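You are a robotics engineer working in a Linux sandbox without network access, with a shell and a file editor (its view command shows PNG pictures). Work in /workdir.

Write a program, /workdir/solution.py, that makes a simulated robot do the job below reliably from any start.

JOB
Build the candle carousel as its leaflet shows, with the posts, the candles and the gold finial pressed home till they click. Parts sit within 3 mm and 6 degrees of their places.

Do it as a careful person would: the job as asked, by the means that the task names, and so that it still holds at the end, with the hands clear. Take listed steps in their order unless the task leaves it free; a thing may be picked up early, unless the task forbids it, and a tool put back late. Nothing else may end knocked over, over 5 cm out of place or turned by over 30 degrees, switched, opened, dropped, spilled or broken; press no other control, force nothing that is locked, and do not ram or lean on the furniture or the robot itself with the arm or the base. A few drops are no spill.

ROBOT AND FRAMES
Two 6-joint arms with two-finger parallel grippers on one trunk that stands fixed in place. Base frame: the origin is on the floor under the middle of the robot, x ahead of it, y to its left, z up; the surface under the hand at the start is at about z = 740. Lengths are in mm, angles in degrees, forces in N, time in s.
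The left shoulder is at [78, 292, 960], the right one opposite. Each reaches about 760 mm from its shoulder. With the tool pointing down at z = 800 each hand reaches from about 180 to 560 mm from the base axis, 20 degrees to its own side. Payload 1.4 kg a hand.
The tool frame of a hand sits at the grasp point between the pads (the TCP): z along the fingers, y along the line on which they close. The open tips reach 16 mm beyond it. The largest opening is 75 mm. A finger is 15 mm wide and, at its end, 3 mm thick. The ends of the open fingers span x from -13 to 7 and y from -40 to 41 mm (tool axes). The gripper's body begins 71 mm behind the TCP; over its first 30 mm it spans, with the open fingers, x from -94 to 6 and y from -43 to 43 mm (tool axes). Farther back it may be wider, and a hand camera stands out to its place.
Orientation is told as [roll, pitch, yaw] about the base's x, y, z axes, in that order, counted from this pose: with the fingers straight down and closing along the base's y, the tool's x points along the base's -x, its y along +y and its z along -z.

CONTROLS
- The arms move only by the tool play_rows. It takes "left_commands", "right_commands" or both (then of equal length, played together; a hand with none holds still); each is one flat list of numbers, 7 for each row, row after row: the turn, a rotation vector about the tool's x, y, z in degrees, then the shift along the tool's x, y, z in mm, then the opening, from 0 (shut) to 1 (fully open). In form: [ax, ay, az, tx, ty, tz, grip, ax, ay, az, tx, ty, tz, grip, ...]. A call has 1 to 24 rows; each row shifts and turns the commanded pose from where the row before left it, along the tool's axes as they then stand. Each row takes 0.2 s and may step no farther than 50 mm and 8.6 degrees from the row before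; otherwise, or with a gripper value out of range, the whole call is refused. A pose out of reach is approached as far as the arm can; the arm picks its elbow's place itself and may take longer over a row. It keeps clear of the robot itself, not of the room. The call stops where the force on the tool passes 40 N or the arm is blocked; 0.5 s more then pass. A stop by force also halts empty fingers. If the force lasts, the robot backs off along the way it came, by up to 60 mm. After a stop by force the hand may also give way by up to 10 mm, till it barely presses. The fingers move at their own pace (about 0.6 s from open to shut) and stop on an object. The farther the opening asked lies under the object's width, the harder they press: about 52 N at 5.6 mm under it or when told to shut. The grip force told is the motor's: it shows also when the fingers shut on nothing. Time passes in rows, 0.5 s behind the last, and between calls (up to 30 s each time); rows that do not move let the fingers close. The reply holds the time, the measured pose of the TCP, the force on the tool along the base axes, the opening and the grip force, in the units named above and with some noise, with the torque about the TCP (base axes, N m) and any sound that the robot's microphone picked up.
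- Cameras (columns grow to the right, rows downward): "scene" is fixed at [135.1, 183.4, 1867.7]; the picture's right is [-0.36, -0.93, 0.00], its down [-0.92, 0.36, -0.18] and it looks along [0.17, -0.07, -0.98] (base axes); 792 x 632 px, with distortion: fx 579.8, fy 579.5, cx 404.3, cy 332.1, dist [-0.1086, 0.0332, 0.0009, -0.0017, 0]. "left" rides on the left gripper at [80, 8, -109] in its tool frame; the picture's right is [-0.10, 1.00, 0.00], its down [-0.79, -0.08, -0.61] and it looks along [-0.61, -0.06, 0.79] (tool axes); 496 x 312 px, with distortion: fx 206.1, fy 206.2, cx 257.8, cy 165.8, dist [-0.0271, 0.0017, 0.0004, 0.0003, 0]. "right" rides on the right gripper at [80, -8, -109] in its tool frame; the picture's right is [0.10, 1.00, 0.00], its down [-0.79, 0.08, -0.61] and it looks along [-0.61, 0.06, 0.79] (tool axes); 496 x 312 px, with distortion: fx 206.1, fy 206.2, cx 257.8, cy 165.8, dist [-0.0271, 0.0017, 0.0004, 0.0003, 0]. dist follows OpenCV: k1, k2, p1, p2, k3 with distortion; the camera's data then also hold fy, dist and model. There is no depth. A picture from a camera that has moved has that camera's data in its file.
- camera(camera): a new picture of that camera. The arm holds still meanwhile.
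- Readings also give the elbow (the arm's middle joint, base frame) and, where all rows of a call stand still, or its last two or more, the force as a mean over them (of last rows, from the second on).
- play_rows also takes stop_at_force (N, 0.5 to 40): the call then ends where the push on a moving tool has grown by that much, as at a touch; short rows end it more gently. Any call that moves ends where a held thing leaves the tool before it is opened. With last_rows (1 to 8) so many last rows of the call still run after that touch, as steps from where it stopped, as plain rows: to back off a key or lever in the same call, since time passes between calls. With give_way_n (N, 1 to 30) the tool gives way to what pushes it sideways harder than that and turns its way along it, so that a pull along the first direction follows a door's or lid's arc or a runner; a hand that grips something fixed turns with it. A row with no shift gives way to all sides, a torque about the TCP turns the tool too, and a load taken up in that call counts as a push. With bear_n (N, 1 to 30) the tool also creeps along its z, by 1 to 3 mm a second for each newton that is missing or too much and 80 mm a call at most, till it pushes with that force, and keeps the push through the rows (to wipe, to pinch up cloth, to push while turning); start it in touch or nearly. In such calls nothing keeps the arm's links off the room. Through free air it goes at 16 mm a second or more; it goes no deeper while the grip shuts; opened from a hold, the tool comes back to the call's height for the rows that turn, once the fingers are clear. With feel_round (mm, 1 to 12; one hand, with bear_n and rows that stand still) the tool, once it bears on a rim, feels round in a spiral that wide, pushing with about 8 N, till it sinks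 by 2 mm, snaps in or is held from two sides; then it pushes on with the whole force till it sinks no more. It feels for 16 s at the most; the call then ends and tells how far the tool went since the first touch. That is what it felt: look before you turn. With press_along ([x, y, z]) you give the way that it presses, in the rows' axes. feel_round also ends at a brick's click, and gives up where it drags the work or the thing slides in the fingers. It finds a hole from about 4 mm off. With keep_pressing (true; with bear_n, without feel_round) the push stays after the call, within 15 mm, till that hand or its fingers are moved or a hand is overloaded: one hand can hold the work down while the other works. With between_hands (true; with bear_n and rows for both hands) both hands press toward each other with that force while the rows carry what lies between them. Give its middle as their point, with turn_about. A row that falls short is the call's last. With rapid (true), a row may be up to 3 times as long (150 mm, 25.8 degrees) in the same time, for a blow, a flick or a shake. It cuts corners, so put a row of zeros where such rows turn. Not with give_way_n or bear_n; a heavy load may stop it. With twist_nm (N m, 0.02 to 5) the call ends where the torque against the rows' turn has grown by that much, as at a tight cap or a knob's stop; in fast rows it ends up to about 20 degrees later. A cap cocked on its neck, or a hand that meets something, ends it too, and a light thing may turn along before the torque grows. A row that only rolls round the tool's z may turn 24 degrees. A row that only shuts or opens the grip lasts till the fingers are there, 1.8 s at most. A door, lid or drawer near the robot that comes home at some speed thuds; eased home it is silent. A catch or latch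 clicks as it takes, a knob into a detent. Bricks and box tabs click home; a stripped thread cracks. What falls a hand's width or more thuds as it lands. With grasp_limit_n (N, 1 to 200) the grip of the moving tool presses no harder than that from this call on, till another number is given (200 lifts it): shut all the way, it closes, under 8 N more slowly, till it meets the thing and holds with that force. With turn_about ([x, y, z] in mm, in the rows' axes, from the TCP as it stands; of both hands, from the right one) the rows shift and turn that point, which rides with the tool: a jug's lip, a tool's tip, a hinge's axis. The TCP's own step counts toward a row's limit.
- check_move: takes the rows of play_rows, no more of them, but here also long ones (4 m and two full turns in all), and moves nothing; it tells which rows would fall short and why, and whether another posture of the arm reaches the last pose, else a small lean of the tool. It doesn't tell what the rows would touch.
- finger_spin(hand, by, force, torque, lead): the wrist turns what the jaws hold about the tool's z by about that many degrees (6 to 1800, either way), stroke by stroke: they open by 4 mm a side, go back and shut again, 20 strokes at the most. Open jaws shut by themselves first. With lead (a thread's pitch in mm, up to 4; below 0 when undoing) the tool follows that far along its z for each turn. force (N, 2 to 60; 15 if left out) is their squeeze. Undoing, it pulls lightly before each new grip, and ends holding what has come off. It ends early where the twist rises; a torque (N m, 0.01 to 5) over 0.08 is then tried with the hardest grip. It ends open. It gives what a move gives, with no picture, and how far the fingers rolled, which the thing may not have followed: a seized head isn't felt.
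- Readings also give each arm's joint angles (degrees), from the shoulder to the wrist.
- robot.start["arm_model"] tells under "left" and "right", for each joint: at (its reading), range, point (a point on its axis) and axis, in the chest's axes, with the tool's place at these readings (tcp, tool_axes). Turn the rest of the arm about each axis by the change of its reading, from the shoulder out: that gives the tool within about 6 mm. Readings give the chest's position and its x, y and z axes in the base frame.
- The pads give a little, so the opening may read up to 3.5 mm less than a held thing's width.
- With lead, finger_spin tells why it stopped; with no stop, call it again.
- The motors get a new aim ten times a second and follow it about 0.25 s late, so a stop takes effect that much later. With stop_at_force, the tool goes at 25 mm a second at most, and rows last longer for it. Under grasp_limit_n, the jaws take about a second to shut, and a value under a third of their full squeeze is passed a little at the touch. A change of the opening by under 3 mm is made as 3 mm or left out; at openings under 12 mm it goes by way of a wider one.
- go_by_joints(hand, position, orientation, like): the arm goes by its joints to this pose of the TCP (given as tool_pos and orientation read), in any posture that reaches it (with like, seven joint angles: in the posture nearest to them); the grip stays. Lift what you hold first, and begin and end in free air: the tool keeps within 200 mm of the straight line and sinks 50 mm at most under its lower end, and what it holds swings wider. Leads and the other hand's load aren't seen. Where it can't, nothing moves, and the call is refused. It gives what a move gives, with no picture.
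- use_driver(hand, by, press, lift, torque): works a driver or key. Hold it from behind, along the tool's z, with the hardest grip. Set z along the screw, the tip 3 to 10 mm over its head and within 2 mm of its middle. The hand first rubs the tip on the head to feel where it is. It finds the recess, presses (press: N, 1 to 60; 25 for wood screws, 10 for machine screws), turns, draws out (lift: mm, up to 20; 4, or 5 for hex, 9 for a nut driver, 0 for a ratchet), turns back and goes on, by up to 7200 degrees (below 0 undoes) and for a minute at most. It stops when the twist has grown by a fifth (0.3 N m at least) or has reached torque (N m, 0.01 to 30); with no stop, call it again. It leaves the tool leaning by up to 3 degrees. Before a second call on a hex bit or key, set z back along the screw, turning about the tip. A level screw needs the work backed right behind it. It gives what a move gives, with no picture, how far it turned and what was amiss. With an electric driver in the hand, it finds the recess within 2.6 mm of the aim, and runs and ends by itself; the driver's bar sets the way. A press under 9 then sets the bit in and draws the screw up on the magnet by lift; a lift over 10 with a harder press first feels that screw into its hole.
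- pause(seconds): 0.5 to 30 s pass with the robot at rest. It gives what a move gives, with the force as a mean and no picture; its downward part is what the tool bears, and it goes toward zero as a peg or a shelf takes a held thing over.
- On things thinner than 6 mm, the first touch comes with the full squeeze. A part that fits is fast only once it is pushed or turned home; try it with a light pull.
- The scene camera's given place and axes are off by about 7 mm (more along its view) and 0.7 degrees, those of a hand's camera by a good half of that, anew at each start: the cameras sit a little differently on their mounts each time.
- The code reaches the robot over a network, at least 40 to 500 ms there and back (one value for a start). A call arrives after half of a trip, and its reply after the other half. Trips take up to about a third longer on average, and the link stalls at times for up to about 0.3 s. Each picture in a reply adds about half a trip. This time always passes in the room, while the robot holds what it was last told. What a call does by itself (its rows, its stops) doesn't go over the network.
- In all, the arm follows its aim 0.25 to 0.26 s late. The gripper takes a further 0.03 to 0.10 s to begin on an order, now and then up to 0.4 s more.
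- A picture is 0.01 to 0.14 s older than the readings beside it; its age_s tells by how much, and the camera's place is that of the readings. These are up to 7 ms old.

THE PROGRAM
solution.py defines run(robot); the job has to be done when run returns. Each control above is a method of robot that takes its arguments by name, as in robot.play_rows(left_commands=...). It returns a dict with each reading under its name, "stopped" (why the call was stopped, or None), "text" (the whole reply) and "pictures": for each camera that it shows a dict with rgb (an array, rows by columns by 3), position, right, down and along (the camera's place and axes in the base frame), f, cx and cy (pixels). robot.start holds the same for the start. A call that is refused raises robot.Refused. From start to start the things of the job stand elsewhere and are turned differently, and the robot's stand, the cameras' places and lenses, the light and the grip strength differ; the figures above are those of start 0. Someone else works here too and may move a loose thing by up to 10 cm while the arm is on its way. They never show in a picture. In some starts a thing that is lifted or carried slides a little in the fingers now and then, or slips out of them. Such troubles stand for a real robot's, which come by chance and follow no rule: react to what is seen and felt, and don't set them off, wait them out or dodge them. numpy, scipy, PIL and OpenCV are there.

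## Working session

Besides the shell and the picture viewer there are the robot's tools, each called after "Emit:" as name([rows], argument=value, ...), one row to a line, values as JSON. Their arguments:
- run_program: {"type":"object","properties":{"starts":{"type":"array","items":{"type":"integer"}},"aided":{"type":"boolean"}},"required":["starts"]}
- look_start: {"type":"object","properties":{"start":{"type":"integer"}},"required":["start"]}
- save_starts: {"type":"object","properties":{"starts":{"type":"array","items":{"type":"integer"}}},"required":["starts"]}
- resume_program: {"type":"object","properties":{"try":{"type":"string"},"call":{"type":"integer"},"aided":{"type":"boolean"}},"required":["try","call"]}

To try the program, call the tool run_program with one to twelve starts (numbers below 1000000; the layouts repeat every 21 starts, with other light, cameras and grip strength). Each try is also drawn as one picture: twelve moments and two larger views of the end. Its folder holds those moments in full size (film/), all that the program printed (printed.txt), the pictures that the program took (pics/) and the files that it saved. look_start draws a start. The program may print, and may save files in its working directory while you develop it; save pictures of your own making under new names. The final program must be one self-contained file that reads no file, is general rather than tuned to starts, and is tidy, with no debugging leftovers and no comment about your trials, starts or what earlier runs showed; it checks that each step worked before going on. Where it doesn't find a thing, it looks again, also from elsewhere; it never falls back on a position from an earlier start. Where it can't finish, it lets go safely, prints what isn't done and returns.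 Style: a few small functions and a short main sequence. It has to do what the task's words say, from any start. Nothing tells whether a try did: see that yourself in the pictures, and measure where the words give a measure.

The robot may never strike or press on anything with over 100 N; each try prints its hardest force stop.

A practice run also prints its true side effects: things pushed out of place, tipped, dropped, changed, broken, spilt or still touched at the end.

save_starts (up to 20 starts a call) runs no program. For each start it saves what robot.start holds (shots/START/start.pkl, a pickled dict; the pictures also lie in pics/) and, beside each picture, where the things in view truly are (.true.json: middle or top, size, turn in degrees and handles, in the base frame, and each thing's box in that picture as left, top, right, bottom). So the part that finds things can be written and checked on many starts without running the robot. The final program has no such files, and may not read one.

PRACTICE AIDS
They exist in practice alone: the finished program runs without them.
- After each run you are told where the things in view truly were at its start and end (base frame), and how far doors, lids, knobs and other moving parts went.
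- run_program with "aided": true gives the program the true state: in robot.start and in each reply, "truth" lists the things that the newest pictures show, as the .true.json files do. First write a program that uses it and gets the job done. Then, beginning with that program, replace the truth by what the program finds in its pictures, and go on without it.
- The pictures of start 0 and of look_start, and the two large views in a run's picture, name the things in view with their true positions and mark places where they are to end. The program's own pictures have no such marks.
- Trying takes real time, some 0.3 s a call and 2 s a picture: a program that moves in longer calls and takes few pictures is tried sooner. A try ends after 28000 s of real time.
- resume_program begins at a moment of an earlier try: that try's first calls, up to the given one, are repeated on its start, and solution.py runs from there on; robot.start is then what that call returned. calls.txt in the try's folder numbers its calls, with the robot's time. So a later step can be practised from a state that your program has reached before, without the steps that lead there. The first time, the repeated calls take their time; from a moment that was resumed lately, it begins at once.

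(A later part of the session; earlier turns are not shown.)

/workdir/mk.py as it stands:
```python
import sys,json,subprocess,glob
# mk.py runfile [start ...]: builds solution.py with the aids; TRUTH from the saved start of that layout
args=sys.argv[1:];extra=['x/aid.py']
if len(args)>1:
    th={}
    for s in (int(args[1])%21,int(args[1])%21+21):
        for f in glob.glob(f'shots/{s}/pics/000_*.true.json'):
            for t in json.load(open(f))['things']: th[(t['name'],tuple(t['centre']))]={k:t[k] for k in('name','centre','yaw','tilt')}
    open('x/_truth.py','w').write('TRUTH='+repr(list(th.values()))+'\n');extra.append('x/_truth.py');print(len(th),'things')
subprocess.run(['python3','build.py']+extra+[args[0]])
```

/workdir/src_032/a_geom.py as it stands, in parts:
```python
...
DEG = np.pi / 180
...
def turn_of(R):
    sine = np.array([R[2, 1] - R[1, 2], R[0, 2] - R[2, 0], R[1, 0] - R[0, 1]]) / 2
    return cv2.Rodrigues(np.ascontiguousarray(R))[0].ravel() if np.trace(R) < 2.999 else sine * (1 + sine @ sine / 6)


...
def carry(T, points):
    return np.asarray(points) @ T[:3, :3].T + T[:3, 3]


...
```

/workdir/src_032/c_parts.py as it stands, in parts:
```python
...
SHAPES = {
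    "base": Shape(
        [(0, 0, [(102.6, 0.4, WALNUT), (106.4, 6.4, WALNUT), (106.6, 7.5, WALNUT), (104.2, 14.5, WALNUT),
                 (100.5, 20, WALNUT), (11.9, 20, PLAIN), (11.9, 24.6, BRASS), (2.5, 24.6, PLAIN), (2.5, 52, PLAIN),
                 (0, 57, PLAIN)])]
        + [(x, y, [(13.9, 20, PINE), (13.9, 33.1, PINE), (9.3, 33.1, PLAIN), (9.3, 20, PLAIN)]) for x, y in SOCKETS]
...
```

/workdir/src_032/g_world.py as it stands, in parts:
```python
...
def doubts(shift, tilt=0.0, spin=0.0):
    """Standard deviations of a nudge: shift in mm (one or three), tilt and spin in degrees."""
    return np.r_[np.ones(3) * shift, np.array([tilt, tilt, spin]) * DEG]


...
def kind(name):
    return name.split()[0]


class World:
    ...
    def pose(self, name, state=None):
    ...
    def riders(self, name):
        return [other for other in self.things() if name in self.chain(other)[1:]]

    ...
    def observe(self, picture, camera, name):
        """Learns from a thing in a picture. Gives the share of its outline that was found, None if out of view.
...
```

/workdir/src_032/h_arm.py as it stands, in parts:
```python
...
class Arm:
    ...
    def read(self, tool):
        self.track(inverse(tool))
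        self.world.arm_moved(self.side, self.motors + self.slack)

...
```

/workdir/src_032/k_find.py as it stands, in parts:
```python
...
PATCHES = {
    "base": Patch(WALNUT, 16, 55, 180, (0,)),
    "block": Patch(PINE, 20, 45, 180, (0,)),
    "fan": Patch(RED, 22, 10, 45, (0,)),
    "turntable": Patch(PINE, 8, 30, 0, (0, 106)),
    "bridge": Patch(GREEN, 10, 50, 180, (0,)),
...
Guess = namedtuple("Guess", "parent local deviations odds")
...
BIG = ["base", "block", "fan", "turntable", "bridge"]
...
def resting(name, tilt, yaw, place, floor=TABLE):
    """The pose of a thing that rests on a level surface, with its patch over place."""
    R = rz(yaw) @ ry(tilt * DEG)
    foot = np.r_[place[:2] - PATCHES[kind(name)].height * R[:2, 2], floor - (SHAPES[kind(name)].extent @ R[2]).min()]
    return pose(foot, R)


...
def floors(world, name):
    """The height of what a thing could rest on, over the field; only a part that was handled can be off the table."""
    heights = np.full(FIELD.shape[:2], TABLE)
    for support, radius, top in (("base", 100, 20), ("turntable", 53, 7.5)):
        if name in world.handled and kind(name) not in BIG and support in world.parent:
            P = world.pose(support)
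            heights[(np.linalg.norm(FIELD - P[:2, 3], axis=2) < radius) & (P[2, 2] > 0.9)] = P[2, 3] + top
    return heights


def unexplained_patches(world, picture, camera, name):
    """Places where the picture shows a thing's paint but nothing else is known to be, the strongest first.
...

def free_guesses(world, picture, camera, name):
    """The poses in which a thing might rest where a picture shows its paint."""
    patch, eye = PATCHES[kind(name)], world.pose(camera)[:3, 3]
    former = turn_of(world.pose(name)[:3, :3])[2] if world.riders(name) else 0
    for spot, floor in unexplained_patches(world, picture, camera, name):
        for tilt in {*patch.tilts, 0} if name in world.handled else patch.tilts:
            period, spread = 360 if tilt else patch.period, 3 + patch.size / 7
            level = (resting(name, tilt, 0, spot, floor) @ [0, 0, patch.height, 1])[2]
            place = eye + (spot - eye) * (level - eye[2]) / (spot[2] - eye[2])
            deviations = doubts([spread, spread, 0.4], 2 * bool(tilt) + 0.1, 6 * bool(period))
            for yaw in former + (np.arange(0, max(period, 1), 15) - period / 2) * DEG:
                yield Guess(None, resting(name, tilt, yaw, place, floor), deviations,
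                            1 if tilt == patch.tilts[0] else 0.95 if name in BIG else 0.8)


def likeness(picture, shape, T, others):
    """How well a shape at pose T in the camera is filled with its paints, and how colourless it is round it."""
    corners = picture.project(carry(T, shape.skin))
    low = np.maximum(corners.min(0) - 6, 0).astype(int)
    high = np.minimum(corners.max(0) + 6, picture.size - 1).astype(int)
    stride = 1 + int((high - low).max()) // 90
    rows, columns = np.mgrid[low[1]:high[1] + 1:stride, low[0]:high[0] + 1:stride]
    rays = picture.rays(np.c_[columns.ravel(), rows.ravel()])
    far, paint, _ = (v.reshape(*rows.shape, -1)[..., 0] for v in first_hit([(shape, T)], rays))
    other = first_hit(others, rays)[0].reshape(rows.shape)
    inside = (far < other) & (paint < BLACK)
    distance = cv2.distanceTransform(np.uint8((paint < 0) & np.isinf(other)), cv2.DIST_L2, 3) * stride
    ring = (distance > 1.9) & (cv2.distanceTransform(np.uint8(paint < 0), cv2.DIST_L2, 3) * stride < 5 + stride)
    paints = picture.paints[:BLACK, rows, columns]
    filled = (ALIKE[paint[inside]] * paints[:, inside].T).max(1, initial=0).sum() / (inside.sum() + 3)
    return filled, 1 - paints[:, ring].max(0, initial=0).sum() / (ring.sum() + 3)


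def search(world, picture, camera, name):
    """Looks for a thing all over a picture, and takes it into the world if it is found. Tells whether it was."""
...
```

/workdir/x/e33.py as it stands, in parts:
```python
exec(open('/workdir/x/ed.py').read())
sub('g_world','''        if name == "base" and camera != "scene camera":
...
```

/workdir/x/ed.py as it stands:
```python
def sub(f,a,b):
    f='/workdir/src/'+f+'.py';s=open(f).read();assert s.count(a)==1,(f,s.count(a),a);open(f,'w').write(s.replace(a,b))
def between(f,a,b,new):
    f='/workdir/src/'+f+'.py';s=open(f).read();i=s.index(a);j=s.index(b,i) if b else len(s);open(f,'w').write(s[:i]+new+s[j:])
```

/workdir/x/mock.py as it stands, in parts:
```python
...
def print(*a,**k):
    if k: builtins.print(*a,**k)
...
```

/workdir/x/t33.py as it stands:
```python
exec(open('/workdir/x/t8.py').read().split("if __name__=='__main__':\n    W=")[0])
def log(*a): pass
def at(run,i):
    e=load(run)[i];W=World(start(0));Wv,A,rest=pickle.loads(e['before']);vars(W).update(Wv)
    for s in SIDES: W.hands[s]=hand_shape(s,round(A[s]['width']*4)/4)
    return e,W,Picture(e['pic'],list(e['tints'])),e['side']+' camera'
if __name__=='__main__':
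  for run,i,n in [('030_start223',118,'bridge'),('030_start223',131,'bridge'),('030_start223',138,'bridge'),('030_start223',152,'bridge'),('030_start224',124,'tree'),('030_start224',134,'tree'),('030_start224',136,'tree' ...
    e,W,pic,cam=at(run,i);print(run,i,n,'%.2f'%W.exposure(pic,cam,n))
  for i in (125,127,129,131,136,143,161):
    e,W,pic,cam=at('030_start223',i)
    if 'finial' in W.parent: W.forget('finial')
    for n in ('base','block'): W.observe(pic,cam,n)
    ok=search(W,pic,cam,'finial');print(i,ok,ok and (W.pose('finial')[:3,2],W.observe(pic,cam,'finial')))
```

```bash
cd /workdir && python3 x/pics.py 032_start246:15 032_start246:16 032_start246:17 032_start246:20 032_start246:22 032_start246:23 2>&1 | tail -3; cat src/c_parts.py src/o_build.py
```

```text
# ---------------------------------------------------------------- the parts and the gripper

def box(xs, ys, zs):
    return [(x, y, z) for x in xs for y in ys for z in zs]


def around(count, radius):
    return [(radius * np.cos(a), radius * np.sin(a)) for a in np.arange(count) * 2 * np.pi / count]


def blade(angle):
    corners = [(r, side * half, face) for r, half in ((11, 3.5), (69.9, 13)) for side in (-1, 1) for face in (-1, 1)]
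    return (corners @ rx(24 * DEG).T + 7.1 * UP) @ rz(angle).T, PINE


SOCKETS = [(78, 0), (-78, 0)]
CUPS = [(58, 62), (58, -62), (-58, 62), (-58, -62)]
PEGS = around(3, 33)
SLOTS = [(x, y) for x in (-60, 0, 60) for y in (-30, 30)]

SHAPES = {
    "base": Shape(
        [(0, 0, [(102.6, 0.4, WALNUT), (106.4, 6.4, WALNUT), (106.6, 7.5, WALNUT), (104.2, 14.5, WALNUT),
                 (100.5, 20, WALNUT), (11.9, 20, PLAIN), (11.9, 24.6, BRASS), (2.5, 24.6, PLAIN), (2.5, 52, PLAIN),
                 (0, 57, PLAIN)])]
        + [(x, y, [(13.9, 20, PINE), (13.9, 33.1, PINE), (9.3, 33.1, PLAIN), (9.3, 20, PLAIN)]) for x, y in SOCKETS]
        + [(x, y, [(10.75, 20, PLAIN), (10.75, 30.9, BRASS), (7.3, 30.9, PLAIN), (7.3, 20, PLAIN)]) for x, y in CUPS]),
    "turntable": Shape(
        [(0, 0, [(0, 0, PLAIN), (53, 0, PLAIN), (53, 2.1, RED), (53, 7.5, PINE), (8.8, 7.5, PINE), (8.8, 74.3, PINE),
                 (5.95, 74.3, PINE), (5.95, 144.7, PINE), (3.45, 144.7, BRASS), (3.45, 177, BRASS), (1.8, 178.6, BRASS),
                 (0, 178.6, PLAIN)])]
        + [(x, y, [(2.8, 7.5, PINE), (2.8, 17, PLAIN), (0, 17.2, PLAIN)]) for x, y in PEGS]),
    "toadstool": Shape([(0, 0, [(0, 0.2, PLAIN), (9, 0.2, PALE), (9, 25.85, RED), (15, 25.85, RED), (15, 35.5, RED),
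                                (11, 42.5, RED), (6.1, 44.4, RED), (0, 46.1, PLAIN)])]),
    "tree": Shape([(0, 0, [(0, 0, PLAIN), (11.75, 0, WALNUT), (11.75, 13.8, GREEN), (15.25, 13.8, GREEN),
                           (15.25, 23.7, GREEN), (8.9, 30.8, GREEN), (12.9, 30.8, GREEN), (12.9, 39.9, GREEN),
                           (5.8, 46.75, GREEN), (8.95, 46.75, GREEN), (1.2, 61.5, GREEN), (0, 61.5, PLAIN)])]),
    "post": Shape([(0, 0, [(0, 0, PLAIN), (8.95, 0, PINE), (8.95, 29.85, PINE), (6.55, 35.8, PINE), (8.95, 41.75, PINE),
                           (6.55, 47.8, PINE), (8.95, 53.75, PINE), (8.95, 109.7, GREEN), (8.95, 115.8, PINE),
                           (8.95, 129.85, PINE), (3.9, 129.85, PINE), (3.9, 145, PINE), (3, 146, PINE),
                           (0, 146, PLAIN)])]),
    "candle": Shape([(0, 0, [(0, 0.8, RED), (6.95, 0.8, RED), (6.95, 63.8, RED), (1.15, 71.3, PLAIN),
                             (0, 71.3, PLAIN)])]),
    "bridge": Shape([(x, 0, [(r, 13.6, HOLE), (0, 13.6, PLAIN)]) for x, r in ((-78, 5), (0, 7.45), (78, 5))],
                    [(box((-95.85, 95.85), (-13.95, 13.95), (0, 13.5)), GREEN)]),
    "fan": Shape([(0, 0, [(0, 0.2, RED), (14.7, 0.2, RED), (14.7, 23.7, RED), (3.6, 23.7, PLAIN), (3.6, 5, PLAIN)])],
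                 [blade(k * np.pi / 4) for k in range(8)]),
    "finial": Shape([(0, 0, [(0, 10, PLAIN), (3.7, 10, PLAIN), (3.7, -0.2, BRASS), (9.3, -0.2, BRASS),
                             (9.3, 9.8, BRASS), (10.5, 13, BRASS), (10.95, 17, BRASS), (10.65, 20.5, BRASS),
                             (6.75, 24.4, BRASS), (2.9, 27.8, BRASS), (0.9, 33.7, BRASS), (0, 33.7, PLAIN)])]),
    "block": Shape(hulls=[(box((-85, 85), (-52.1, 52.1), (0, 22.4)), PINE)]),
}


@lru_cache(50)
def rod_shape(length, radius):
    return Shape([(0, 0, [(r * radius, z, PLAIN) for r, z in
                          ((0, -radius), (0.7, -0.7 * radius), (1, 0), (1, length), (0.7, length + 0.7 * radius),
                           (0, length + radius))])])


def rod(a, b, radius):
    """The shape and the pose of a rounded rod from point a to point b."""
    return rod_shape(round(np.linalg.norm(b - a)) + 1, radius), pose(a, swing(UP, unit(b - a + 1e-6)))


@lru_cache(200)
def hand_shape(side, opening):
    """The gripper, in the tool's frame."""
    sign = 1 if side == "left" else -1
    tip = [(5.5, 0, 15), (5.5, 3, 15), (-4, 0, 14), (-4, 2, 14)]
    knee = [(5.5, 0, -14), (5.5, 6.8, -14), (-25, 0, -14), (-25, 2, -14)]
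    shin = [(5.5, 0, -50), (5.5, 22.3, -50), (-51, 0, -50), (-51, 8, -50)]
    root = [(5.5, 0, -63), (5.5, 24, -54), (5.5, 25, -63), (-60, 0, -63), (-60, 10, -63)]
    hulls = [(np.array(corners) * [1, way, 1] + [0, way * opening / 2, 0], paint) for way in (-1, 1)
             for corners, paint in ((tip + knee, BLACK), (knee + shin, BLACK), (shin + root, PLAIN),
                                    (box((-94, 5.5), (0, 25), (-71, -63)), PLAIN))]
    hulls.append((box((-94, 5.5), (sign * (opening / 2 - 35), sign * opening / 2), (-76, -64)), PLAIN))
    hulls.append((box((-94, 6), (-43, 43), (-101, -74)), PLAIN))
    hulls.append((box((-75, -13), (-31, 31), (-190, -101)), PLAIN))
    return Shape(hulls=hulls)


# ---------------------------------------------------------------- building

# How many actions one part may take.
PATIENCE = 24
BASE_WEIGHT = 6.0


class Builder(Handler):
    """Goes through the leaflet's steps."""

    def __init__(self, robot):
        super().__init__(robot)
        self.spins, self.base_moves, self.stock_taken, self.actions = 0, 0, False, Counter()

    def done(self, name, parent):
        if self.world.parent.get(name) != parent:
            return False
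        return not lifted_end(self.world) if name == "bridge" else name in self.clicked or not PARTS[kind(name)].clicks

    def open_steps(self):
        """The steps that are not done, each with the parts that it still lacks."""
        steps = [([name for name in names if not self.done(name, parent)], parent, seats)
                 for names, parent, seats in STEPS]
        return [step for step in steps if step[0]]

    def free_seats(self, parent, seats):
        """The seats that may be filled next: any peg, else the farthest one."""
        free = sorted((np.array(seat, float) for seat in seats if not self.world.occupied(parent, seat)),
                      key=lambda seat: -carry(self.world.pose(parent), seat)[0])
        return free if parent == "turntable" else free[:1]

    def insert(self, name, parent, seats):
        """Brings the held part into one of some seats."""
        world = self.world
        self.arms[world.parent[name]].clicked = False
        for beyond in TRIES:
            ways = [(*placing(world, name, world.pose(parent) @ pose(seat), rise_from(name)), seat) for seat in seats]
            _, stance, seat = max(ways, key=lambda way: way[0])
            log('  try', name, (beyond, 0), '%.0f' % _)  #D
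            if stance is None:
                self.put_aside(name)
                raise Trouble(f"the {name} could not reach its seat as it was held")
            seating = Seating(self, name, parent, seat)
            if seating.thread(stance, beyond):
                if seating.part.clicks and can_press(world, name, seating.side, seating.arm.pose()):
                    seating.press()
                return seating.release()
        raise Trouble(f"the {name} did not go into its seat")

    def press_home(self, name, parent, seats):
        """Takes a part that sits loosely in its seat from above, and presses it home."""
        world = self.world
        self.survey("scene")
        seat = min(np.array(seats, float), key=lambda seat: np.linalg.norm(seat - world.anchor[name][:3, 3]))
        grip = choose_press(world, name, self.tried)
        if grip is None:
            raise Trouble(f"no hand can press the {name}")
        log(name, 'regrip', *grip[1:3])  #D
        self.tried[name, grip.side, grip.lean] += 1
        self.reach_for(name, grip.side, grip.pick)
        self.arms[grip.side].clicked = False
        self.close_on(name, grip.side)
        seating = Seating(self, name, parent, seat)
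        seating.press()
        seating.release()

    def lower_bridge(self):
        """Takes the end of the bridge that lies on top of its peg, brings its hole over the peg and lowers it."""
        world, end = self.world, lifted_end(self.world)
        grip = choose_odd_grip(world, "bridge", [86 * end], 10, self.tried)
        if grip is None:
            raise Trouble("no hand can take the lifted end of the bridge")
        log('lower bridge', end, grip[:3])  #D
        self.tried["bridge", grip.side, grip.lean] += 1
        self.reach_for("bridge", grip.side, grip.pick)
        arm, L = self.arms[grip.side], world.relative(grip.side, "bridge")
        arm.grip(0)
        for stop in (bridge_seat(end), lifted(bridge_seat(0), -4)):
            arm.follow(arm.line(world.pose("base") @ stop @ inv(L), 2))
            log('   lowered', D(gap(bridge_seat(0), inv(world.pose("base")) @ arm.pose() @ L)), arm.reply[grip.side + '_contact_force'], arm.width, heard(arm.reply))  #D
        self.let_go("bridge", grip.side, "base", bridge_seat(0), doubts(0.5, 0.5, 0.3))
        self.review()

    def spin_turntable(self, angle):
        """Turns the turntable by its shaft, by up to this angle."""
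        world, strokes = self.world, []
        P, way = world.pose("turntable"), int(np.sign(angle))
        for side, lean in product(SIDES, (15, 30, 45)):
            room, hand, run = Room(world, side, P[0, 3] + 35), hand_shape(side, PARTS["turntable"].width + GAPE), []
            for T in tool_poses("turntable", P, hold("turntable", lean))[::way]:
                score = comfort(room, T, 0)
                run = run + [(score, T)] if score > 0 and room.clearance(T, hand) > 6 else []
                part = run[-max(round(abs(angle) / (10 * DEG)), 2) - 1:]
                if len(part) > 1:
                    strokes.append((10 * len(part) + min(score for score, _ in part), side, [T for _, T in part]))
        if not strokes:
            raise Trouble("no hand can turn the turntable")
        _, side, poses = max(strokes, key=lambda stroke: stroke[0])
        log('  spin', angle / DEG, side, len(poses))  #D
        arm = self.arms[side]
        self.reach_for("turntable", side, poses[0])
        arm.grip(0)
        L, start, P = world.relative(side, "turntable"), arm.pose(), world.pose("turntable")
        arm.follow([world.solve(side, P @ pose([0, 0, 0], rz(way * 5 * DEG * k)) @ inv(P) @ start)
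                    for k in range(1, 2 * len(poses) - 1)])
        R = (inv(world.pose("base")) @ arm.pose() @ L)[:3, :3]
        log('   spun', (inv(world.pose("base")) @ arm.pose() @ L)[:3, 3], arm.reply[side + '_contact_force'], arm.width, heard(arm.reply))  #D
        self.let_go("turntable", side, "base", pose(STEPS[0][2][0], swing(R[:, 2], UP) @ R), doubts(0.35, 0.5, 4))
        self.look(side, "base", "turntable", *world.children("turntable"), spins={"turntable": 40})

    def move_base(self, goal):
        """Carries the bare base by its pin to a pose, just clear of the table."""
        world, options, P = self.world, [], self.world.pose("base")
        log('move base', D(gap(P, goal)))  #D
        self.base_moves += 1
        for side, lean in product(SIDES, PARTS["base"].leans):
            room = Room(world, side)
            poses = [T for T in tool_poses("base", P, hold("base", lean)) if comfort(room, goal @ inv(P) @ T, 25) > 25]
            options.append((*best_pose(room, "base", P, poses, 25), side))
        score, T, side = max(options, key=lambda option: option[0])
        if score < 0:
            raise Trouble("no hand can reach the base")
        arm = self.arms[side]
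        self.reach_for("base", side, T)
        arm.grip(0)
        L = world.relative(side, "base")
        for stop, weight in ((lifted(P, 10), BASE_WEIGHT), (lifted(goal, 9), BASE_WEIGHT), (lifted(goal, -2), 0)):
            path = arm.line(stop @ inv(L), 6)
            arm.follow(path, [weight * UP] * len(path))
            log('   carried', D(gap(stop, arm.pose() @ L)), arm.reply[side + '_contact_force'], arm.width, heard(arm.reply))  #D
        now = arm.pose() @ L
        flat = pose(np.r_[now[:2, 3], TABLE], swing(now[:3, 2], UP) @ now[:3, :3])
        self.let_go("base", side, None, flat, doubts([5, 5, 0.3], 0.1, 6))
        if self.look(side, "base", spins={"base": 55}).get("base", 0) < FOUND:
            raise Trouble("the base does not show where it was put")

    def base_goal(self):
        """Where the bare base has to go for the hands to build on it; None if it stays."""
        if self.base_moves >= 5 or self.world.children("base") or buildable(self.world, self.world.pose("base")):
            return None
        return choose_base_pose(self.world)

    def relay(self, name, goals, least):
        """Puts a part down elsewhere or the other way up, if it can then be taken well. Tells whether it did."""
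        for goal in goals:
            if way := choose_relay(self.world, name, goal, self.tried, least):
                log('relay', way[0][:3], way[1][:3, 3], way[1][:3, 2])  #D
                self.take(name, way[0])
                self.set_down(name, [way[1], *free_poses(self.world, name)])
                return True
        return False

    def rescue(self, names):
        """Moves one of these parts, which no usual grip reaches, to a place with more room."""
        for name in names:
            P, shifts = self.world.pose(name), (0, *OTHER_HOLDS.get(kind(name), ()))
            if P[2, 3] < TABLE + 60 and not any(holds(self.world, name, P, LIFT)):
                if grip := choose_odd_grip(self.world, name, shifts, lift_for(name), self.tried):
                    log('rescue', name, grip[:3])  #D
                    self.take(name, grip)
                    return self.put_aside(name)
        raise Trouble(f"no hand can take the {names[0]} to its seat")

    def locate(self, names, parent):
        """Makes sure where these parts are, and what they go on. Gives those that were found."""
        world = self.world
        self.survey("scene")
        if parent in self.missing() or set(names) & set(self.missing()):
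            self.find_missing()
        names = [name for name in names if name in world.parent]
        if not names or parent not in world.parent:
            raise Trouble("a part cannot be found")
        for name in names:
            P = world.pose(name)
            if world.parent[name] is None and (P[2, 2] < 0.7 or P[2, 3] > TABLE + 10 or name == "finial"):
                self.inspect(name)
        return [name for name in names if world.parent[name] != parent]

    def fetch(self, names, parent, seats):
        """Takes one of these parts so that it can go into one of these seats, or does what that needs first."""
        world, names = self.world, self.locate(names, parent)
        if not names:
            return
        if (goal := self.base_goal()) is not None:
            return self.move_base(goal)
        seats = self.free_seats(parent, seats)
        goals = [world.pose(parent) @ pose(seat) for seat in seats]
        grips = [(choose_grip(world, name, goal, self.tried), name) for name, goal in product(names, goals)]
        grip, name = max(grips, key=lambda option: option[0].score if option[0] else -np.inf)
        log(name, grip and '%.0f %s %d' % grip[:3], 't', max(a.reply['t'] for a in self.arms.values()))  #D
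        score = grip.score if grip else -GAIN
        may_spin = kind(name) in FIGURES and self.spins < 2 and score <= GOOD_GRIP
        angle = choose_spin(world, name, seats, self.tried) if may_spin else 0
        self.spins = self.spins + 1 if angle else 0
        if angle:
            self.spin_turntable(angle)
        elif score + GAIN >= GOOD_GRIP or not self.relay(name, goals, score + GAIN):
            if grip:
                self.take(name, grip)
            else:
                self.rescue(names)

    def advance(self, names, parent, seats):
        """Does the next thing that a step needs."""
        held, loose = self.held(), [name for name in names if self.world.parent.get(name) == parent]
        if not self.stock_taken:
            self.take_stock()
            self.stock_taken = True
        elif held in names and parent in self.world.parent and self.base_goal() is None:
            self.insert(held, parent, self.free_seats(parent, seats))
        elif held:
            self.put_aside(held)
        elif loose == ["bridge"]:
            self.lower_bridge()
        elif loose:
            self.press_home(loose[0], parent, seats)
        else:
            self.fetch(names, parent, seats)

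    def recover(self, troubles):
        """Draws the hands back and looks round; after repeated trouble puts the held part aside."""
        name = self.held()
        for side, arm in self.arms.items():
            if side not in self.parked:
                if not self.world.children(side):
                    arm.grip(min(75, max(arm.opening, arm.width + GAPE)))
                if troubles > 1:
                    self.world.loosen(side + " offsets", np.full(6, 0.3 * DEG))
                self.back_off(side)
                arm.take_stand()
                self.survey(side)
        if not name and troubles > 1:
            self.park(*SIDES)
        self.survey("scene")
        if name and troubles % 2 == 0:
            self.put_aside(name)

    def build(self):
        """Works till all steps are done, or till one part has taken too many goes."""
        troubles, shaken = Counter(), False
        while steps := self.open_steps():
            stage = len(steps), len(steps[0][0])
            self.actions[stage] += 1
            if self.actions[stage] > PATIENCE:
                return
            try:
                if shaken:
                    shaken = False
                    self.recover(troubles[stage])
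                else:
                    self.advance(*steps[0])
            except Exception as trouble:
                print(trouble)
                log('TROUBLE', trouble, '' if isinstance(trouble, (Trouble, self.robot.Refused)) else __import__('traceback').format_exc())  #D
                troubles[stage], shaken = troubles[stage] + 1, True

    def review(self):
        """A last look at the carousel and round it, for a part that has come off again."""
        with suppress(Exception):
            if "base" in self.world.parent:
                self.survey(self.view(lifted(self.world.pose("base"), 60)[:3, 3], 300))
            self.park(*SIDES)
            self.survey("scene")

    def clear_hands(self):
        """Puts down whatever is still held and takes both hands away."""
        for _ in range(3):
            with suppress(Exception):
                if name := self.held():
                    self.back_off(self.world.parent[name])
                    self.put_aside(name)
        for side, _ in product(SIDES, range(3)):
            with suppress(Exception):
                if side not in self.parked:
                    self.back_off(side)
                    self.park(side)
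```

View /workdir/v/s.png

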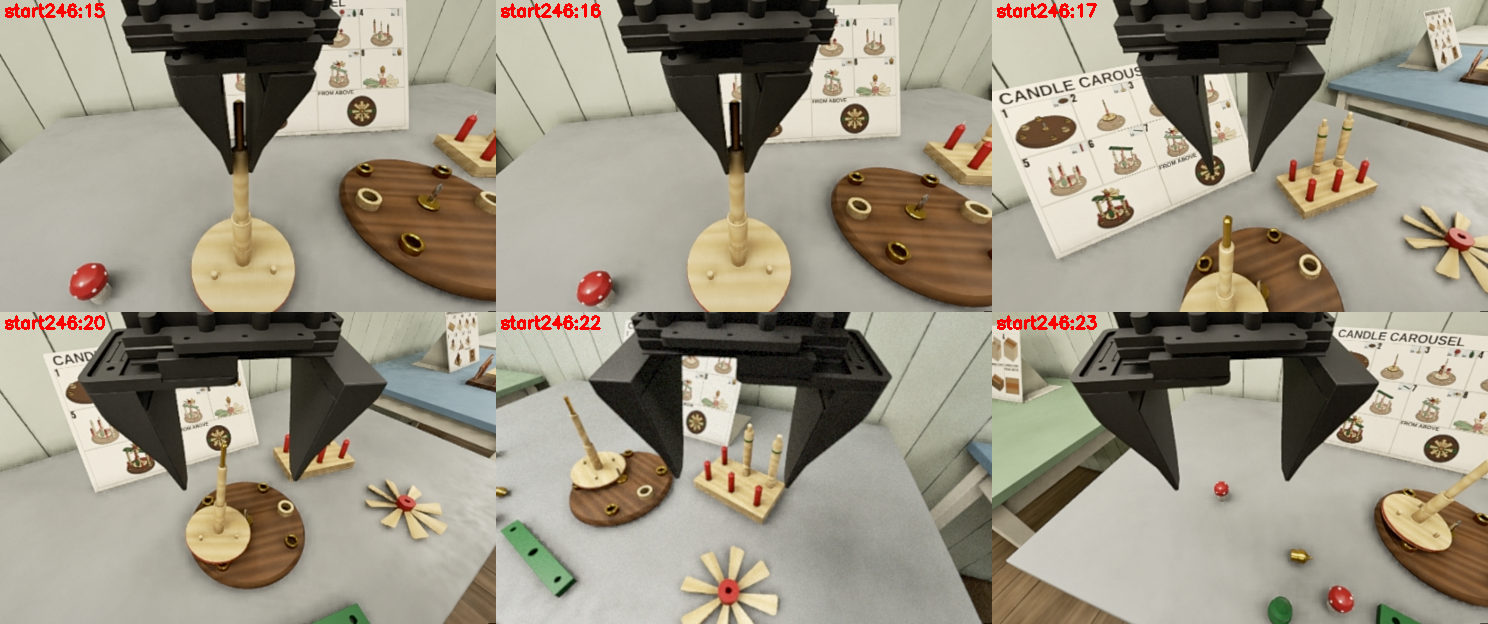

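```bash
cd /workdir && grep -H "SLIPPED" runs/02[1-9]*/log.txt runs/03*/log.txt | cut -c1-140; ls -d runs/02[1-9]*/log.txt runs/03*/log.txt | wc -l; grep -H "slipped" runs/028*/printed.txt; grep -H "in hand" runs/02[2-9]*/log.txt runs/03*/log.txt | sed 's/[][]/ /g' | awk '{d=sqrt($4*$4+$5*$5+$6*$6); if (d>6) print $1,d}' | head -40
```

```text
runs/021_start4/log.txt:SLIPPED bridge [396.08 429.64 835.44] 
runs/022_start21/log.txt:SLIPPED bridge [227.91 245.62 794.79] 
runs/023_start18/log.txt:SLIPPED fan [ 400.19 -163.09  807.31] 
runs/023_start18/log.txt:SLIPPED fan [ 385.28 -172.44  809.49] 
runs/023_start33/log.txt:SLIPPED bridge [271.89 146.3  803.45] 
runs/032_start246/log.txt:SLIPPED turntable [492.28  92.48 960.14] 
93
runs/022_start21/log.txt: 7.29736
runs/023_start33/log.txt: 8.13386
runs/024_start212/log.txt: 15.7076
runs/024_start212/log.txt: 15.4314
runs/024_start215/log.txt: 10.1698
runs/027_start19/log.txt: 6.55312
runs/027_start215/log.txt: 16.0345
runs/029_start100/log.txt: 12.9489
runs/030_start222/log.txt: 6.86634
runs/030_start223/log.txt: 9.7393
runs/030_start224/log.txt: 16.8308
runs/030_start229/log.txt: 6.22952
runs/032_start240/log.txt: 7.85665
runs/032_start246/log.txt: 20.0985
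```

```bash
cd /workdir && cat src/j_plan.py
```

```text
# ---------------------------------------------------------------- choosing grips

# The leaflet: the parts of each step, what they go on, and their seats on that.
STEPS = [
    (["turntable"], "base", [(0, 0, 25.5)]),
    (["toadstool 1", "toadstool 2", "tree"], "turntable", [(x, y, 8) for x, y in PEGS]),
    (["post 1", "post 2"], "base", [(x, y, 20) for x, y in SOCKETS]),
    (["candle 1", "candle 2", "candle 3", "candle 4"], "base", [(x, y, 20) for x, y in CUPS]),
    (["bridge"], "base", [(0, 0, 150)]),
    (["fan"], "turntable", [(0, 0, 145.4)]),
    (["finial"], "turntable", [(0, 0, 169.4)]),
]
FIGURES = ("toadstool", "tree")
LONG = ("turntable", "post")

# Where a part is gripped: height on its axis, how near the fingertips, its width there; how far it slides into
# its seat and how well it has to be aimed; whether it clicks; and the leans of the hand to its axis, best first.
Part = namedtuple("Part", "height tips width travel aim clicks leans")
PARTS = {
    "base": Part(44, 4, 5, 0, 0, False, (30, 20, 40, 10, 50)),
    "turntable": Part(122, 2, 11.8, 31.5, 1.5, False, (20, 30, 10, 40, 50, 60, 75)),
    "toadstool": Part(31.5, 8, 31, 9.6, 1.5, False, (46, 42, 50, 30, 15, 0, 60, 75, 115, 125)),
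    "tree": Part(36, 8, 26, 9.6, 1.5, False, (46, 42, 50, 30, 15, 0, 60, 75)),
    "post": Part(95, 2, 18, 13, 1.1, True, (25, 15, 35, 5, 45, 60, 75)),
    "candle": Part(48, 4, 13.9, 10.7, 1.1, True, (25, 33, 15, 42, 5, 52, -10, 60, 75)),
    "bridge": Part(10, 10, 28, 54, 0.7, False, (25, 35, 15, 0, 42, -15, 46)),
    "fan": Part(20.5, 10, 28.8, 33.2, 1.1, False, (35, 44, 25, 50, 15, 0)),
    "finial": Part(17.5, 9, 21.6, 9.2, 1.4, True, (56, 62, 70, 84, 100, 115, 45, 35, 25, 15, -84, -68, -52)),
}
# How far along its length from the usual place a part can also be gripped.
OTHER_HOLDS = {"turntable": (-30, -15, 15), "post": (-75, -30, 25), "candle": (-36, -18), "bridge": (-70, -35, 35, 70)}
Grip = namedtuple("Grip", "score side lean pick")
# How much wider than a part the fingers open, and how far it is lifted at least.
GAPE, LIFT = 20, 35
# The score of a good grip, and how much better another one has to be to make up for putting the part down once more.
GOOD_GRIP, GAIN = 85, 15


def hold(name, lean):
    """The tool's pose on a part."""
    part, R = PARTS[kind(name)], facing(0, lean * DEG)
    return pose(part.height * UP - R @ [0.35 * part.tips - 4, 0, part.tips], R)


def tool_poses(name, P, H, skews=(0,)):
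    """The tool's poses on a part at pose P, with the hold H turned round the part's axis.

    A lying part can also be taken askew; the fingers then turn it."""
    middle = pose(carry(P, PARTS[kind(name)].height * UP))
    if kind(name) == "bridge":
        spins, skews = np.array([0, np.pi]), (0,)
    elif P[2, 2] < 0.7:
        spins = np.arctan2(P[2, 1], P[2, 0]) + np.arctan2(H[0, 1], H[1, 1]) + np.array([0, np.pi])
    else:
        spins = np.arange(-170, 171, 10) * DEG - np.arctan2(P[1, 0], P[0, 0]) + np.arctan2(H[0, 1], H[1, 1])
        skews = (0,)
    return [middle @ pose([0, 0, 0], rz(skew * DEG)) @ inv(middle) @ P @ pose([0, 0, 0], rz(spin)) @ H
            for spin in spins for skew in skews]


def off_floor(T, floor):
    """Tool pose T, raised where the fingertips would touch what the part rests on."""
    lowest = max(TABLE + 2, floor + 4 * (floor > TABLE + 10))
    return lifted(T, max(0, lowest - carry(T, box((-4, 5.5), (-15, 15), (15,)))[:, 2].min()))


def comfort(room, T, rise):
    """How well the joints suit tool pose T and a rise from it; below zero if they do not."""
    q, reserve = room.reserve(T)
    if reserve > 4:
        reserve = min(reserve, room.reserve(lifted(T, rise + 12))[1])
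    return 20 + min(reserve, 20) - 4 * (q[4] ** 2 + 0.5 * q[5] ** 2) if reserve > 4 else -1


def elbow_room(room, T, hand, rise):
    """A score up to 34 for the space round the hand at T and above it; below zero if there is none."""
    narrow = room.clearance(T, hand, tips=20)
    if narrow > 2:
        narrow = min(narrow, room.clearance(lifted(T, rise), hand, tips=20))
    return 3 * min(narrow, 8) + 0.5 * min(narrow, 20) if narrow > 2 else -100


def best_pose(room, name, P, poses, rise):
    """The best of some tool poses on a part at pose P, with its score; (-1, None) if none will do."""
    part = PARTS[kind(name)]
    hand, best = hand_shape(room.side, part.width + GAPE), (-1, None)
    options = [(comfort(room, T, rise) - 50 * (T[:3, 1] @ P[:3, 2]) ** 2, T) for T in poses]
    for score, T in sorted(options, key=lambda option: -option[0]):
        if score > 0 and score + 34 > best[0]:
            score += elbow_room(room, T, hand, rise)
            if score > max(best[0], 0) and part.travel < 15 and P[2, 2] > 0.7 and name != "base":
                score -= min(20, score - 1) * room.hidden(T, carry(P, (part.travel + 8) * UP))
            best = max(best, (score, T), key=lambda option: option[0])
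    return best


def holds(world, name, P, rise, among=None, changed=None):
    """The ways to hold a part at pose P, as ((side, lean), (score, tool pose))."""
    floor = carry(P, world.shape(name).extent)[:, 2].min()
    for side in SIDES:
        room = Room(world, side, P[0, 3] + 35, changed=(changed or {}) | {name: P})
        for lean in PARTS[kind(name)].leans:
            if among is None or (side, lean) in among:
                poses = [off_floor(T, floor) for T in tool_poses(name, P, hold(name, lean), range(-30, 31, 10))]
                score, T = best_pose(room, name, P, poses, rise)
                if score > 0:
                    yield (side, lean), (score, T)


def placing(world, name, P, rise):
    """The best tool pose that puts a held part at pose P, with its score."""
    side = world.parent[name]
    room = Room(world, side, P[0, 3] + 35)
    return best_pose(room, name, P, tool_poses(name, P, world.relative(name, side)), rise)


def best_grip(name, picks, places, tried):
    """The best grip that serves both to pick a part up and to place it, or None. Grips that were tried count less."""
    leans = PARTS[kind(name)].leans
    grips = [Grip(min(a, b) + 0.3 * (a + b) - 1.5 * leans.index(lean) - 8 * tried[name, side, lean], side, lean, pick)
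             for (side, lean), (a, pick) in picks.items() if (side, lean) in places for b in places[side, lean][:1]]
    return max(grips, key=lambda grip: grip.score, default=None)


def push(q, newtons):
    """A downward force for an arm at joint angles q; the harder, the more it leans outward to spare the wrist."""
    return newtons * (rz(q[0])[:, 0] * newtons / 200 - UP)


def can_press(world, name, side, T):
    """Whether the wrist is stiff enough to press a part down, with the tool at pose T."""
    q, foot = world.solve(side, T), (inv(T) @ world.pose(name))[:3, 3]
    return np.abs(deflection(q, push(q, 40), foot)[3:]).max() < 19 * DEG


def choose_press(world, name, tried):
    """The best grip for pressing home a part that stands in its seat, or None."""
    ways = holds(world, name, world.pose(name), 15, set(product(SIDES, range(5, 63))))
    grips = [Grip(score - abs(lean - 22) / 2 - 20 * (lean > 45) + 20 * can_press(world, name, side, T)
                  - 8 * tried[name, side, lean], side, lean, T) for (side, lean), (score, T) in ways]
    return max(grips, key=lambda grip: grip.score, default=None)


def rise_from(name):
    return PARTS[kind(name)].travel + 10


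def lift_for(name):
    return max(LIFT, rise_from(name))


def seatings(world, name, goal, changed=None):
    """The ways to hold a part in its seat so that the camera sees how it stands, and the peg under a figure."""
    leans = [lean for lean in PARTS[kind(name)].leans[:3 if kind(name) in FIGURES else None] if lean > -20]
    return dict(holds(world, name, goal, rise_from(name), set(product(SIDES, leans)), changed))


def choose_grip(world, name, goal, tried):
    places = seatings(world, name, goal)
    return best_grip(name, dict(holds(world, name, world.pose(name), lift_for(name), places)), places, tried)


def choose_odd_grip(world, name, shifts, rise, tried):
    """The best grip at any lean, shifted along a part from the usual place by one of some lengths; or None."""
    P, grips = world.pose(name), []
    floor, axis = carry(P, world.shape(name).extent)[:, 2].min(), np.eye(3)[0 if name == "bridge" else 2]
    for side in SIDES:
        room = Room(world, side, P[0, 3] + 35)
        for shift, lean in product(shifts, range(-45, 46, 15) if P[2, 2] > 0.7 else range(15, 166, 15)):
            skews = (-15, 0, 15) if shift else range(-45, 46, 15)
            poses = [off_floor(T, floor) for T in tool_poses(name, P @ pose(shift * axis), hold(name, lean), skews)]
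            score, T = best_pose(room, name, P, poses, rise)
            if score > 0:
                grips.append(Grip(score - abs(shift) / 5 - 8 * tried[name, side, lean], side, lean, T))
    return max(grips, key=lambda grip: grip.score, default=None)


def choose_spin(world, name, seats, tried):
    """The turn of the turntable that gives the best grip on a figure; 0 if none gains anything."""
    P, picks, options = world.pose("turntable"), dict(holds(world, name, world.pose(name), LIFT)), []
    for seat in seats if picks else ():
        facings = [np.angle(complex(*carry(inv(P), SHOULDERS[side])[:2]) / complex(*seat[:2])) for side in SIDES]
        for angle in [0, *facings]:
            turned = P @ pose([0, 0, 0], rz(angle))
            changed = {other: turned @ world.relative("turntable", other)
                       for other in ["turntable", *world.riders("turntable")]}
            places = seatings(world, name, turned @ pose(seat), changed)
            grip = best_grip(name, picks, places, tried)
            score = grip.score if grip else max((score - 60 for score, _ in places.values()), default=-100)
            options.append((score - 4 * bool(angle) - abs(angle) / (20 * DEG), angle))
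    return max(options, default=(0, 0))[1]


def free_poses(world, name):
    """Poses in which a part can rest on the table with room round it, the handiest first."""
    others = cKDTree(np.vstack([carry(world.pose(other), world.shape(other).skin)[:, :2]
                                for other in world.things() if name not in world.chain(other)]))
    spots, chosen, patch = np.mgrid[300:561:20, -300:461:20].reshape(2, -1).T, [], PATCHES[kind(name)]
    middle = world.pose("base")[1, 3] if "base" in world.parent else 0
    for spot in sorted(spots[others.query(spots)[0] > min(SHAPES[kind(name)].radius, 60) + 40],
                       key=lambda spot: np.hypot(2 * (spot[0] - 400), spot[1] - middle)):
        if all(np.linalg.norm(spot - other) > 70 for other in chosen) and len(chosen) < 8:
            chosen.append(spot)
            for tilt in sorted({0, *patch.tilts[:2]}):
                for yaw in range(0, 360 if tilt else patch.period or 1, 45):
                    yield resting(name, tilt, yaw * DEG, spot)


def choose_relay(world, name, goal, tried, least):
    """A grip and a pose on the table that lead to the goal by grips with at least some score, or None."""
    picks, places = dict(holds(world, name, world.pose(name), LIFT)), seatings(world, name, goal)
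    best = least, None
    for P in free_poses(world, name) if picks and places else ():
        there = dict(holds(world, name, P, LIFT, picks | places))
        first, second = best_grip(name, picks, there, tried), best_grip(name, there, places, tried)
        if first and second and min(first.score, second.score) > best[0]:
            best = min(first.score, second.score), (first, P)
        if best[0] > GOOD_GRIP + 10:
            break
    return best[1]


def buildable(world, P):
    """Whether the hands can bring the parts to their seats on a base at pose P, and press them home."""
    changed = {"base": P}
    for names, parent, seats in STEPS:
        for name, seat in zip(names, sorted(seats, key=lambda seat: -carry(changed[parent], seat)[0])):
            goal = changed[parent] @ pose(seat)
            among = set(product(SIDES, range(5, 43))) if PARTS[kind(name)].clicks else None
            ways = holds(world, name, goal, rise_from(name) + 12 * (name == "bridge"), among, changed)
            if parent == "base" and all(score < 55 for _, (score, _) in ways):
                return False
            changed[name] = goal
    return True


def choose_base_pose(world):
    """The nearest pose of the base at which the carousel can be built, or None."""
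    P = world.pose("base")
    others = cKDTree(np.vstack([carry(world.pose(name), world.shape(name).skin)[:, :2]
                                for name in world.things() if "base" not in world.chain(name)]))
    moves = [np.array([x, y, 0, 0, 0, angle * DEG]) for x in range(0, -141, -15) for y in range(-75, 76, 15)
             for angle in (0, -14, 14, -26, 26, -45, 45)]
    for move in sorted(moves, key=lambda move: np.hypot(*move[:2]) ** 2 / 45 ** 2 + (move[5] / (27 * DEG)) ** 2)[1:]:
        if others.query(P[:2, 3] + np.outer([0.5, 1], move[:2]))[0].min() > 120 \
                and buildable(world, nudged(P, move)) and buildable(world, nudged(P, 0.75 * move)):
            return nudged(P, move)
    return None
```

```bash
cd /workdir && cat > /tmp/e2.py <<'E'
exec(open('/workdir/x/ed.py').read())
sub('k_find','if name in world.handled and kind(name) not in BIG and support in world.parent:','if name in world.handled and support in world.parent and support != name:')
between('k_find','def free_guesses','def likeness','''def free_guesses(world, picture, camera, name):
    """The poses in which a thing might rest where a picture shows its paint.

    A part that fell on the base or beside it may be propped up there."""
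    patch, eye, handled = PATCHES[kind(name)], world.pose(camera)[:3, 3], name in world.handled
    former, spread = turn_of(world.pose(name)[:3, :3])[2] if world.riders(name) else 0, 3 + patch.size / 7
    level = [(tilt, 0.4, 2 * bool(tilt) + 0.1, 1 if tilt == patch.tilts[0] else 0.95 if name in BIG else 0.8)
             for tilt in ({*patch.tilts, 0} if handled else patch.tilts)]
    propped = [(tilt, 10, 6, 0.75) for tilt in {abs(tilt + by) for tilt in patch.tilts[:2] for by in (-15, 0, 15)}]
    for spot, floor in unexplained_patches(world, picture, camera, name):
        by_base = handled and "base" in world.parent and np.linalg.norm(spot - world.pose("base")[:3, 3]) < 160
        for tilt, height_doubt, tilt_doubt, odds in level + propped * int(by_base):
            period = 360 if tilt else patch.period
            height = (resting(name, tilt, 0, spot, floor) @ [0, 0, patch.height, 1])[2]
            place = eye + (spot - eye) * (height - eye[2]) / (spot[2] - eye[2])
            deviations = doubts([spread, spread, height_doubt], tilt_doubt, 6 * bool(period))
            for yaw in former + (np.arange(0, max(period, 1), 15) - period / 2) * DEG:
                yield Guess(None, resting(name, tilt, yaw, place, floor), deviations, odds)


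''')
E
python3 /tmp/e2.py; cat > x/t44.py <<'E'
exec(open('/workdir/x/t33.py').read().split("if __name__=='__main__':\n  for run")[0])
import time
def log(*a): print('    ',*a)
for i in map(int,sys.argv[1:]):
    e,W,pic,cam=at('032_start246',i);t=time.time()
    for n in ('base','block'): W.observe(pic,cam,n)
    ok=search(W,pic,cam,'turntable');print(i,cam,ok,ok and (carry(W.pose('turntable'),SHAPES['turntable'].middle),W.pose('turntable')[:3,2],W.observe(pic,cam,'turntable')),'%.1fs'%(time.time()-t))
E
python3 x/t44.py 17 18 20 21 22 23 24 25 26 27 28 29
```

```text
        search turntable 0.27 None [ 520.64 -530.77  771.04]
17 left camera False False 2.6s
        search turntable 0.78 None [462.11 119.44 860.72]
18 scene camera True (array([463.05, 119.85, 857.94]), array([-0.32, -0.13,  0.94]), np.float32(0.787788)) 5.2s
        search turntable 0.47 None [485.85 120.31 861.12]
20 left camera True (array([485.85, 120.31, 861.12]), array([-0.03, -0.13,  0.99]), np.float32(0.6107121)) 5.6s
        search turntable 0.47 None [480.83 123.32 864.66]
21 left camera True (array([480.7 , 123.4 , 864.81]), array([-0.08, -0.09,  0.99]), np.float32(0.58742034)) 3.9s
        search turntable 0.64 None [517.5  172.36 832.94]
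22 right camera True (array([507.01, 154.73, 842.49]), array([ 0.  , -0.08,  1.  ]), np.float32(0.7551459)) 4.3s
        search turntable 0.70 None [485.73 121.41 861.89]
23 left camera True (array([485.75, 121.4 , 861.85]), array([-0.03, -0.12,  0.99]), np.float32(0.7896067)) 2.8s
        search turntable 0.63 None [484.82 120.55 862.51]
24 left camera True (array([484.88, 120.55, 862.46]), array([-0.03, -0.13,  0.99]), np.float32(0.71780306)) 5.3s
        search turntable 0.50 None [485.6  120.81 862.06]
25 left camera True (array([485.62, 120.8 , 862.04]), array([-0.03, -0.13,  0.99]), np.float32(0.7243993)) 4.0s
        search turntable 0.09 None [ 213.52 -523.08  765.01]
26 right camera False False 1.2s
        search turntable 0.69 None [486.09 120.98 860.73]
27 left camera True (array([486.09, 120.98, 860.72]), array([-0.03, -0.12,  0.99]), np.float32(0.7785172)) 3.2s
        search turntable 0.03 None [ 488.28 -477.4   770.94]
28 right camera False False 0.7s
        search turntable 0.55 None [485.47 119.53 862.6 ]
29 right camera True (array([485.43, 119.52, 862.62]), array([-0.03, -0.13,  0.99]), np.float32(0.6886979)) 4.2s
```

```bash
cd /workdir && cat x/mkres.py; cat x/r6.py; python3 x/mkres.py 032_start246 17 'builder.build();builder.review();builder.build();builder.clear_hands()'
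```

```text
# mkres.py RUN idx 'code' : dev solution that goes on from a logged state
import sys,pickle,subprocess,zlib
e=pickle.load(open(f'/workdir/runs/{sys.argv[1]}/log.pkl','rb'))[int(sys.argv[2])]
open('/workdir/x/_res.py','w').write(f'''class Overtime(BaseException): pass
import zlib
BLOB=zlib.decompress({zlib.compress(e['before'])!r})
def run(robot):
    try:
        spy=Spy(robot);spy.Refused=robot.Refused
        builder=object.__new__(Builder);builder.robot=spy;builder.world=object.__new__(World);builder.world.hands={{}}
        builder.arms={{s:object.__new__(Arm) for s in SIDES}};builder.faint=set();thaw(builder,BLOB);r=spy.pause(seconds=.5)
        for a in builder.arms.values(): a.robot=spy;a.world=builder.world;a.reply=r
        {sys.argv[3]}
        print('OPEN',[n for s in builder.open_steps() for n in s[0]])
    except Overtime: print('OVERTIME')
    except Exception:
        import traceback;traceback.print_exc(file=sys.stdout)
    finally: dump()
''')
subprocess.run(['python3','/workdir/mk.py','x/_res.py']);print('call',e['call'])
class Overtime(BaseException): pass
def run(robot):
    try:
        spy=Spy(robot);spy.Refused=robot.Refused
        builder=Builder(spy);builder.build();log('BUILT',spy.last.get('t'));builder.review();builder.build();builder.clear_hands();print('OPEN',[n for s in builder.open_steps() for n in s[0]])
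    except Overtime: print('OVERTIME')
    except Exception:
        import traceback;traceback.print_exc(file=sys.stdout)
    finally: dump()
call 61
```

Emit:
resume_program(try="032_start246", call=61, aided=true)

```text
start 246: the program ran to its end; ended at 985 s after 397 calls; force stops 0; side effects: none; picture: runs/033_start246/film.png
truly, at the start (base frame, mm): carousel base middle [530.0, 78.0, 768.0], turned -101.0 degrees; carousel turntable middle [475.0, 316.0, 829.0], turned 86.0 degrees; wooden fir tree middle [301.0, 323.0, 771.0], turned 51.0 degrees; wooden toadstool middle [472.0, 466.0, 763.0], turned 161.0 degrees; wooden toadstool middle [336.0, 249.0, 763.0], turned -119.0 degrees; green bridge middle [318.0, 99.0, 747.0], turned 77.0 degrees; carousel fan wheel middle [364.0, -225.0, 752.0], turned -40.0 degrees; turned post middle [598.0, -190.0, 818.0], turned -106.0 degrees; turned post middle [580.0, -247.0, 818.0], turned -106.0 degrees; red carousel candle middle [557.0, -115.0, 778.0], turned -106.0 degrees; red carousel candle middle [540.0, -173.0, 778.0], turned -106.0 degrees; red carousel candle middle [523.0, -230.0, 778.0], turned -106.0 degrees; red carousel candle middle [615.0, -132.0, 778.0], turned -106.0 degrees; gold finial middle [390.0, 299.0, 751.0], turned 95.0 degrees; drilled storage block middle [569.0, -181.0, 751.0], turned -106.0 degrees
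truly, at the end (base frame, mm): carousel base middle [497.0, 64.0, 768.0], turned -104.0 degrees; carousel turntable middle [496.0, 64.0, 855.0], turned 41.0 degrees; wooden fir tree middle [518.0, 40.0, 805.0], turned 72.0 degrees; wooden toadstool middle [508.0, 95.0, 797.0], turned 51.0 degrees; wooden toadstool middle [464.0, 58.0, 797.0], turned -161.0 degrees; green bridge middle [497.0, 64.0, 897.0], turned 75.0 degrees; carousel fan wheel middle [496.0, 64.0, 923.0], turned 29.0 degrees; turned post middle [477.0, -11.0, 833.0], turned -117.0 degrees; turned post middle [516.0, 140.0, 833.0], turned -96.0 degrees; red carousel candle middle [422.0, 24.0, 793.0], turned -86.0 degrees; red carousel candle middle [571.0, 105.0, 793.0], turned -27.0 degrees; red carousel candle middle [542.0, -7.0, 793.0], turned -37.0 degrees; red carousel candle middle [451.0, 136.0, 793.0], turned -98.0 degrees; gold finial middle [496.0, 64.0, 953.0], turned 148.0 degrees
OPEN []
```

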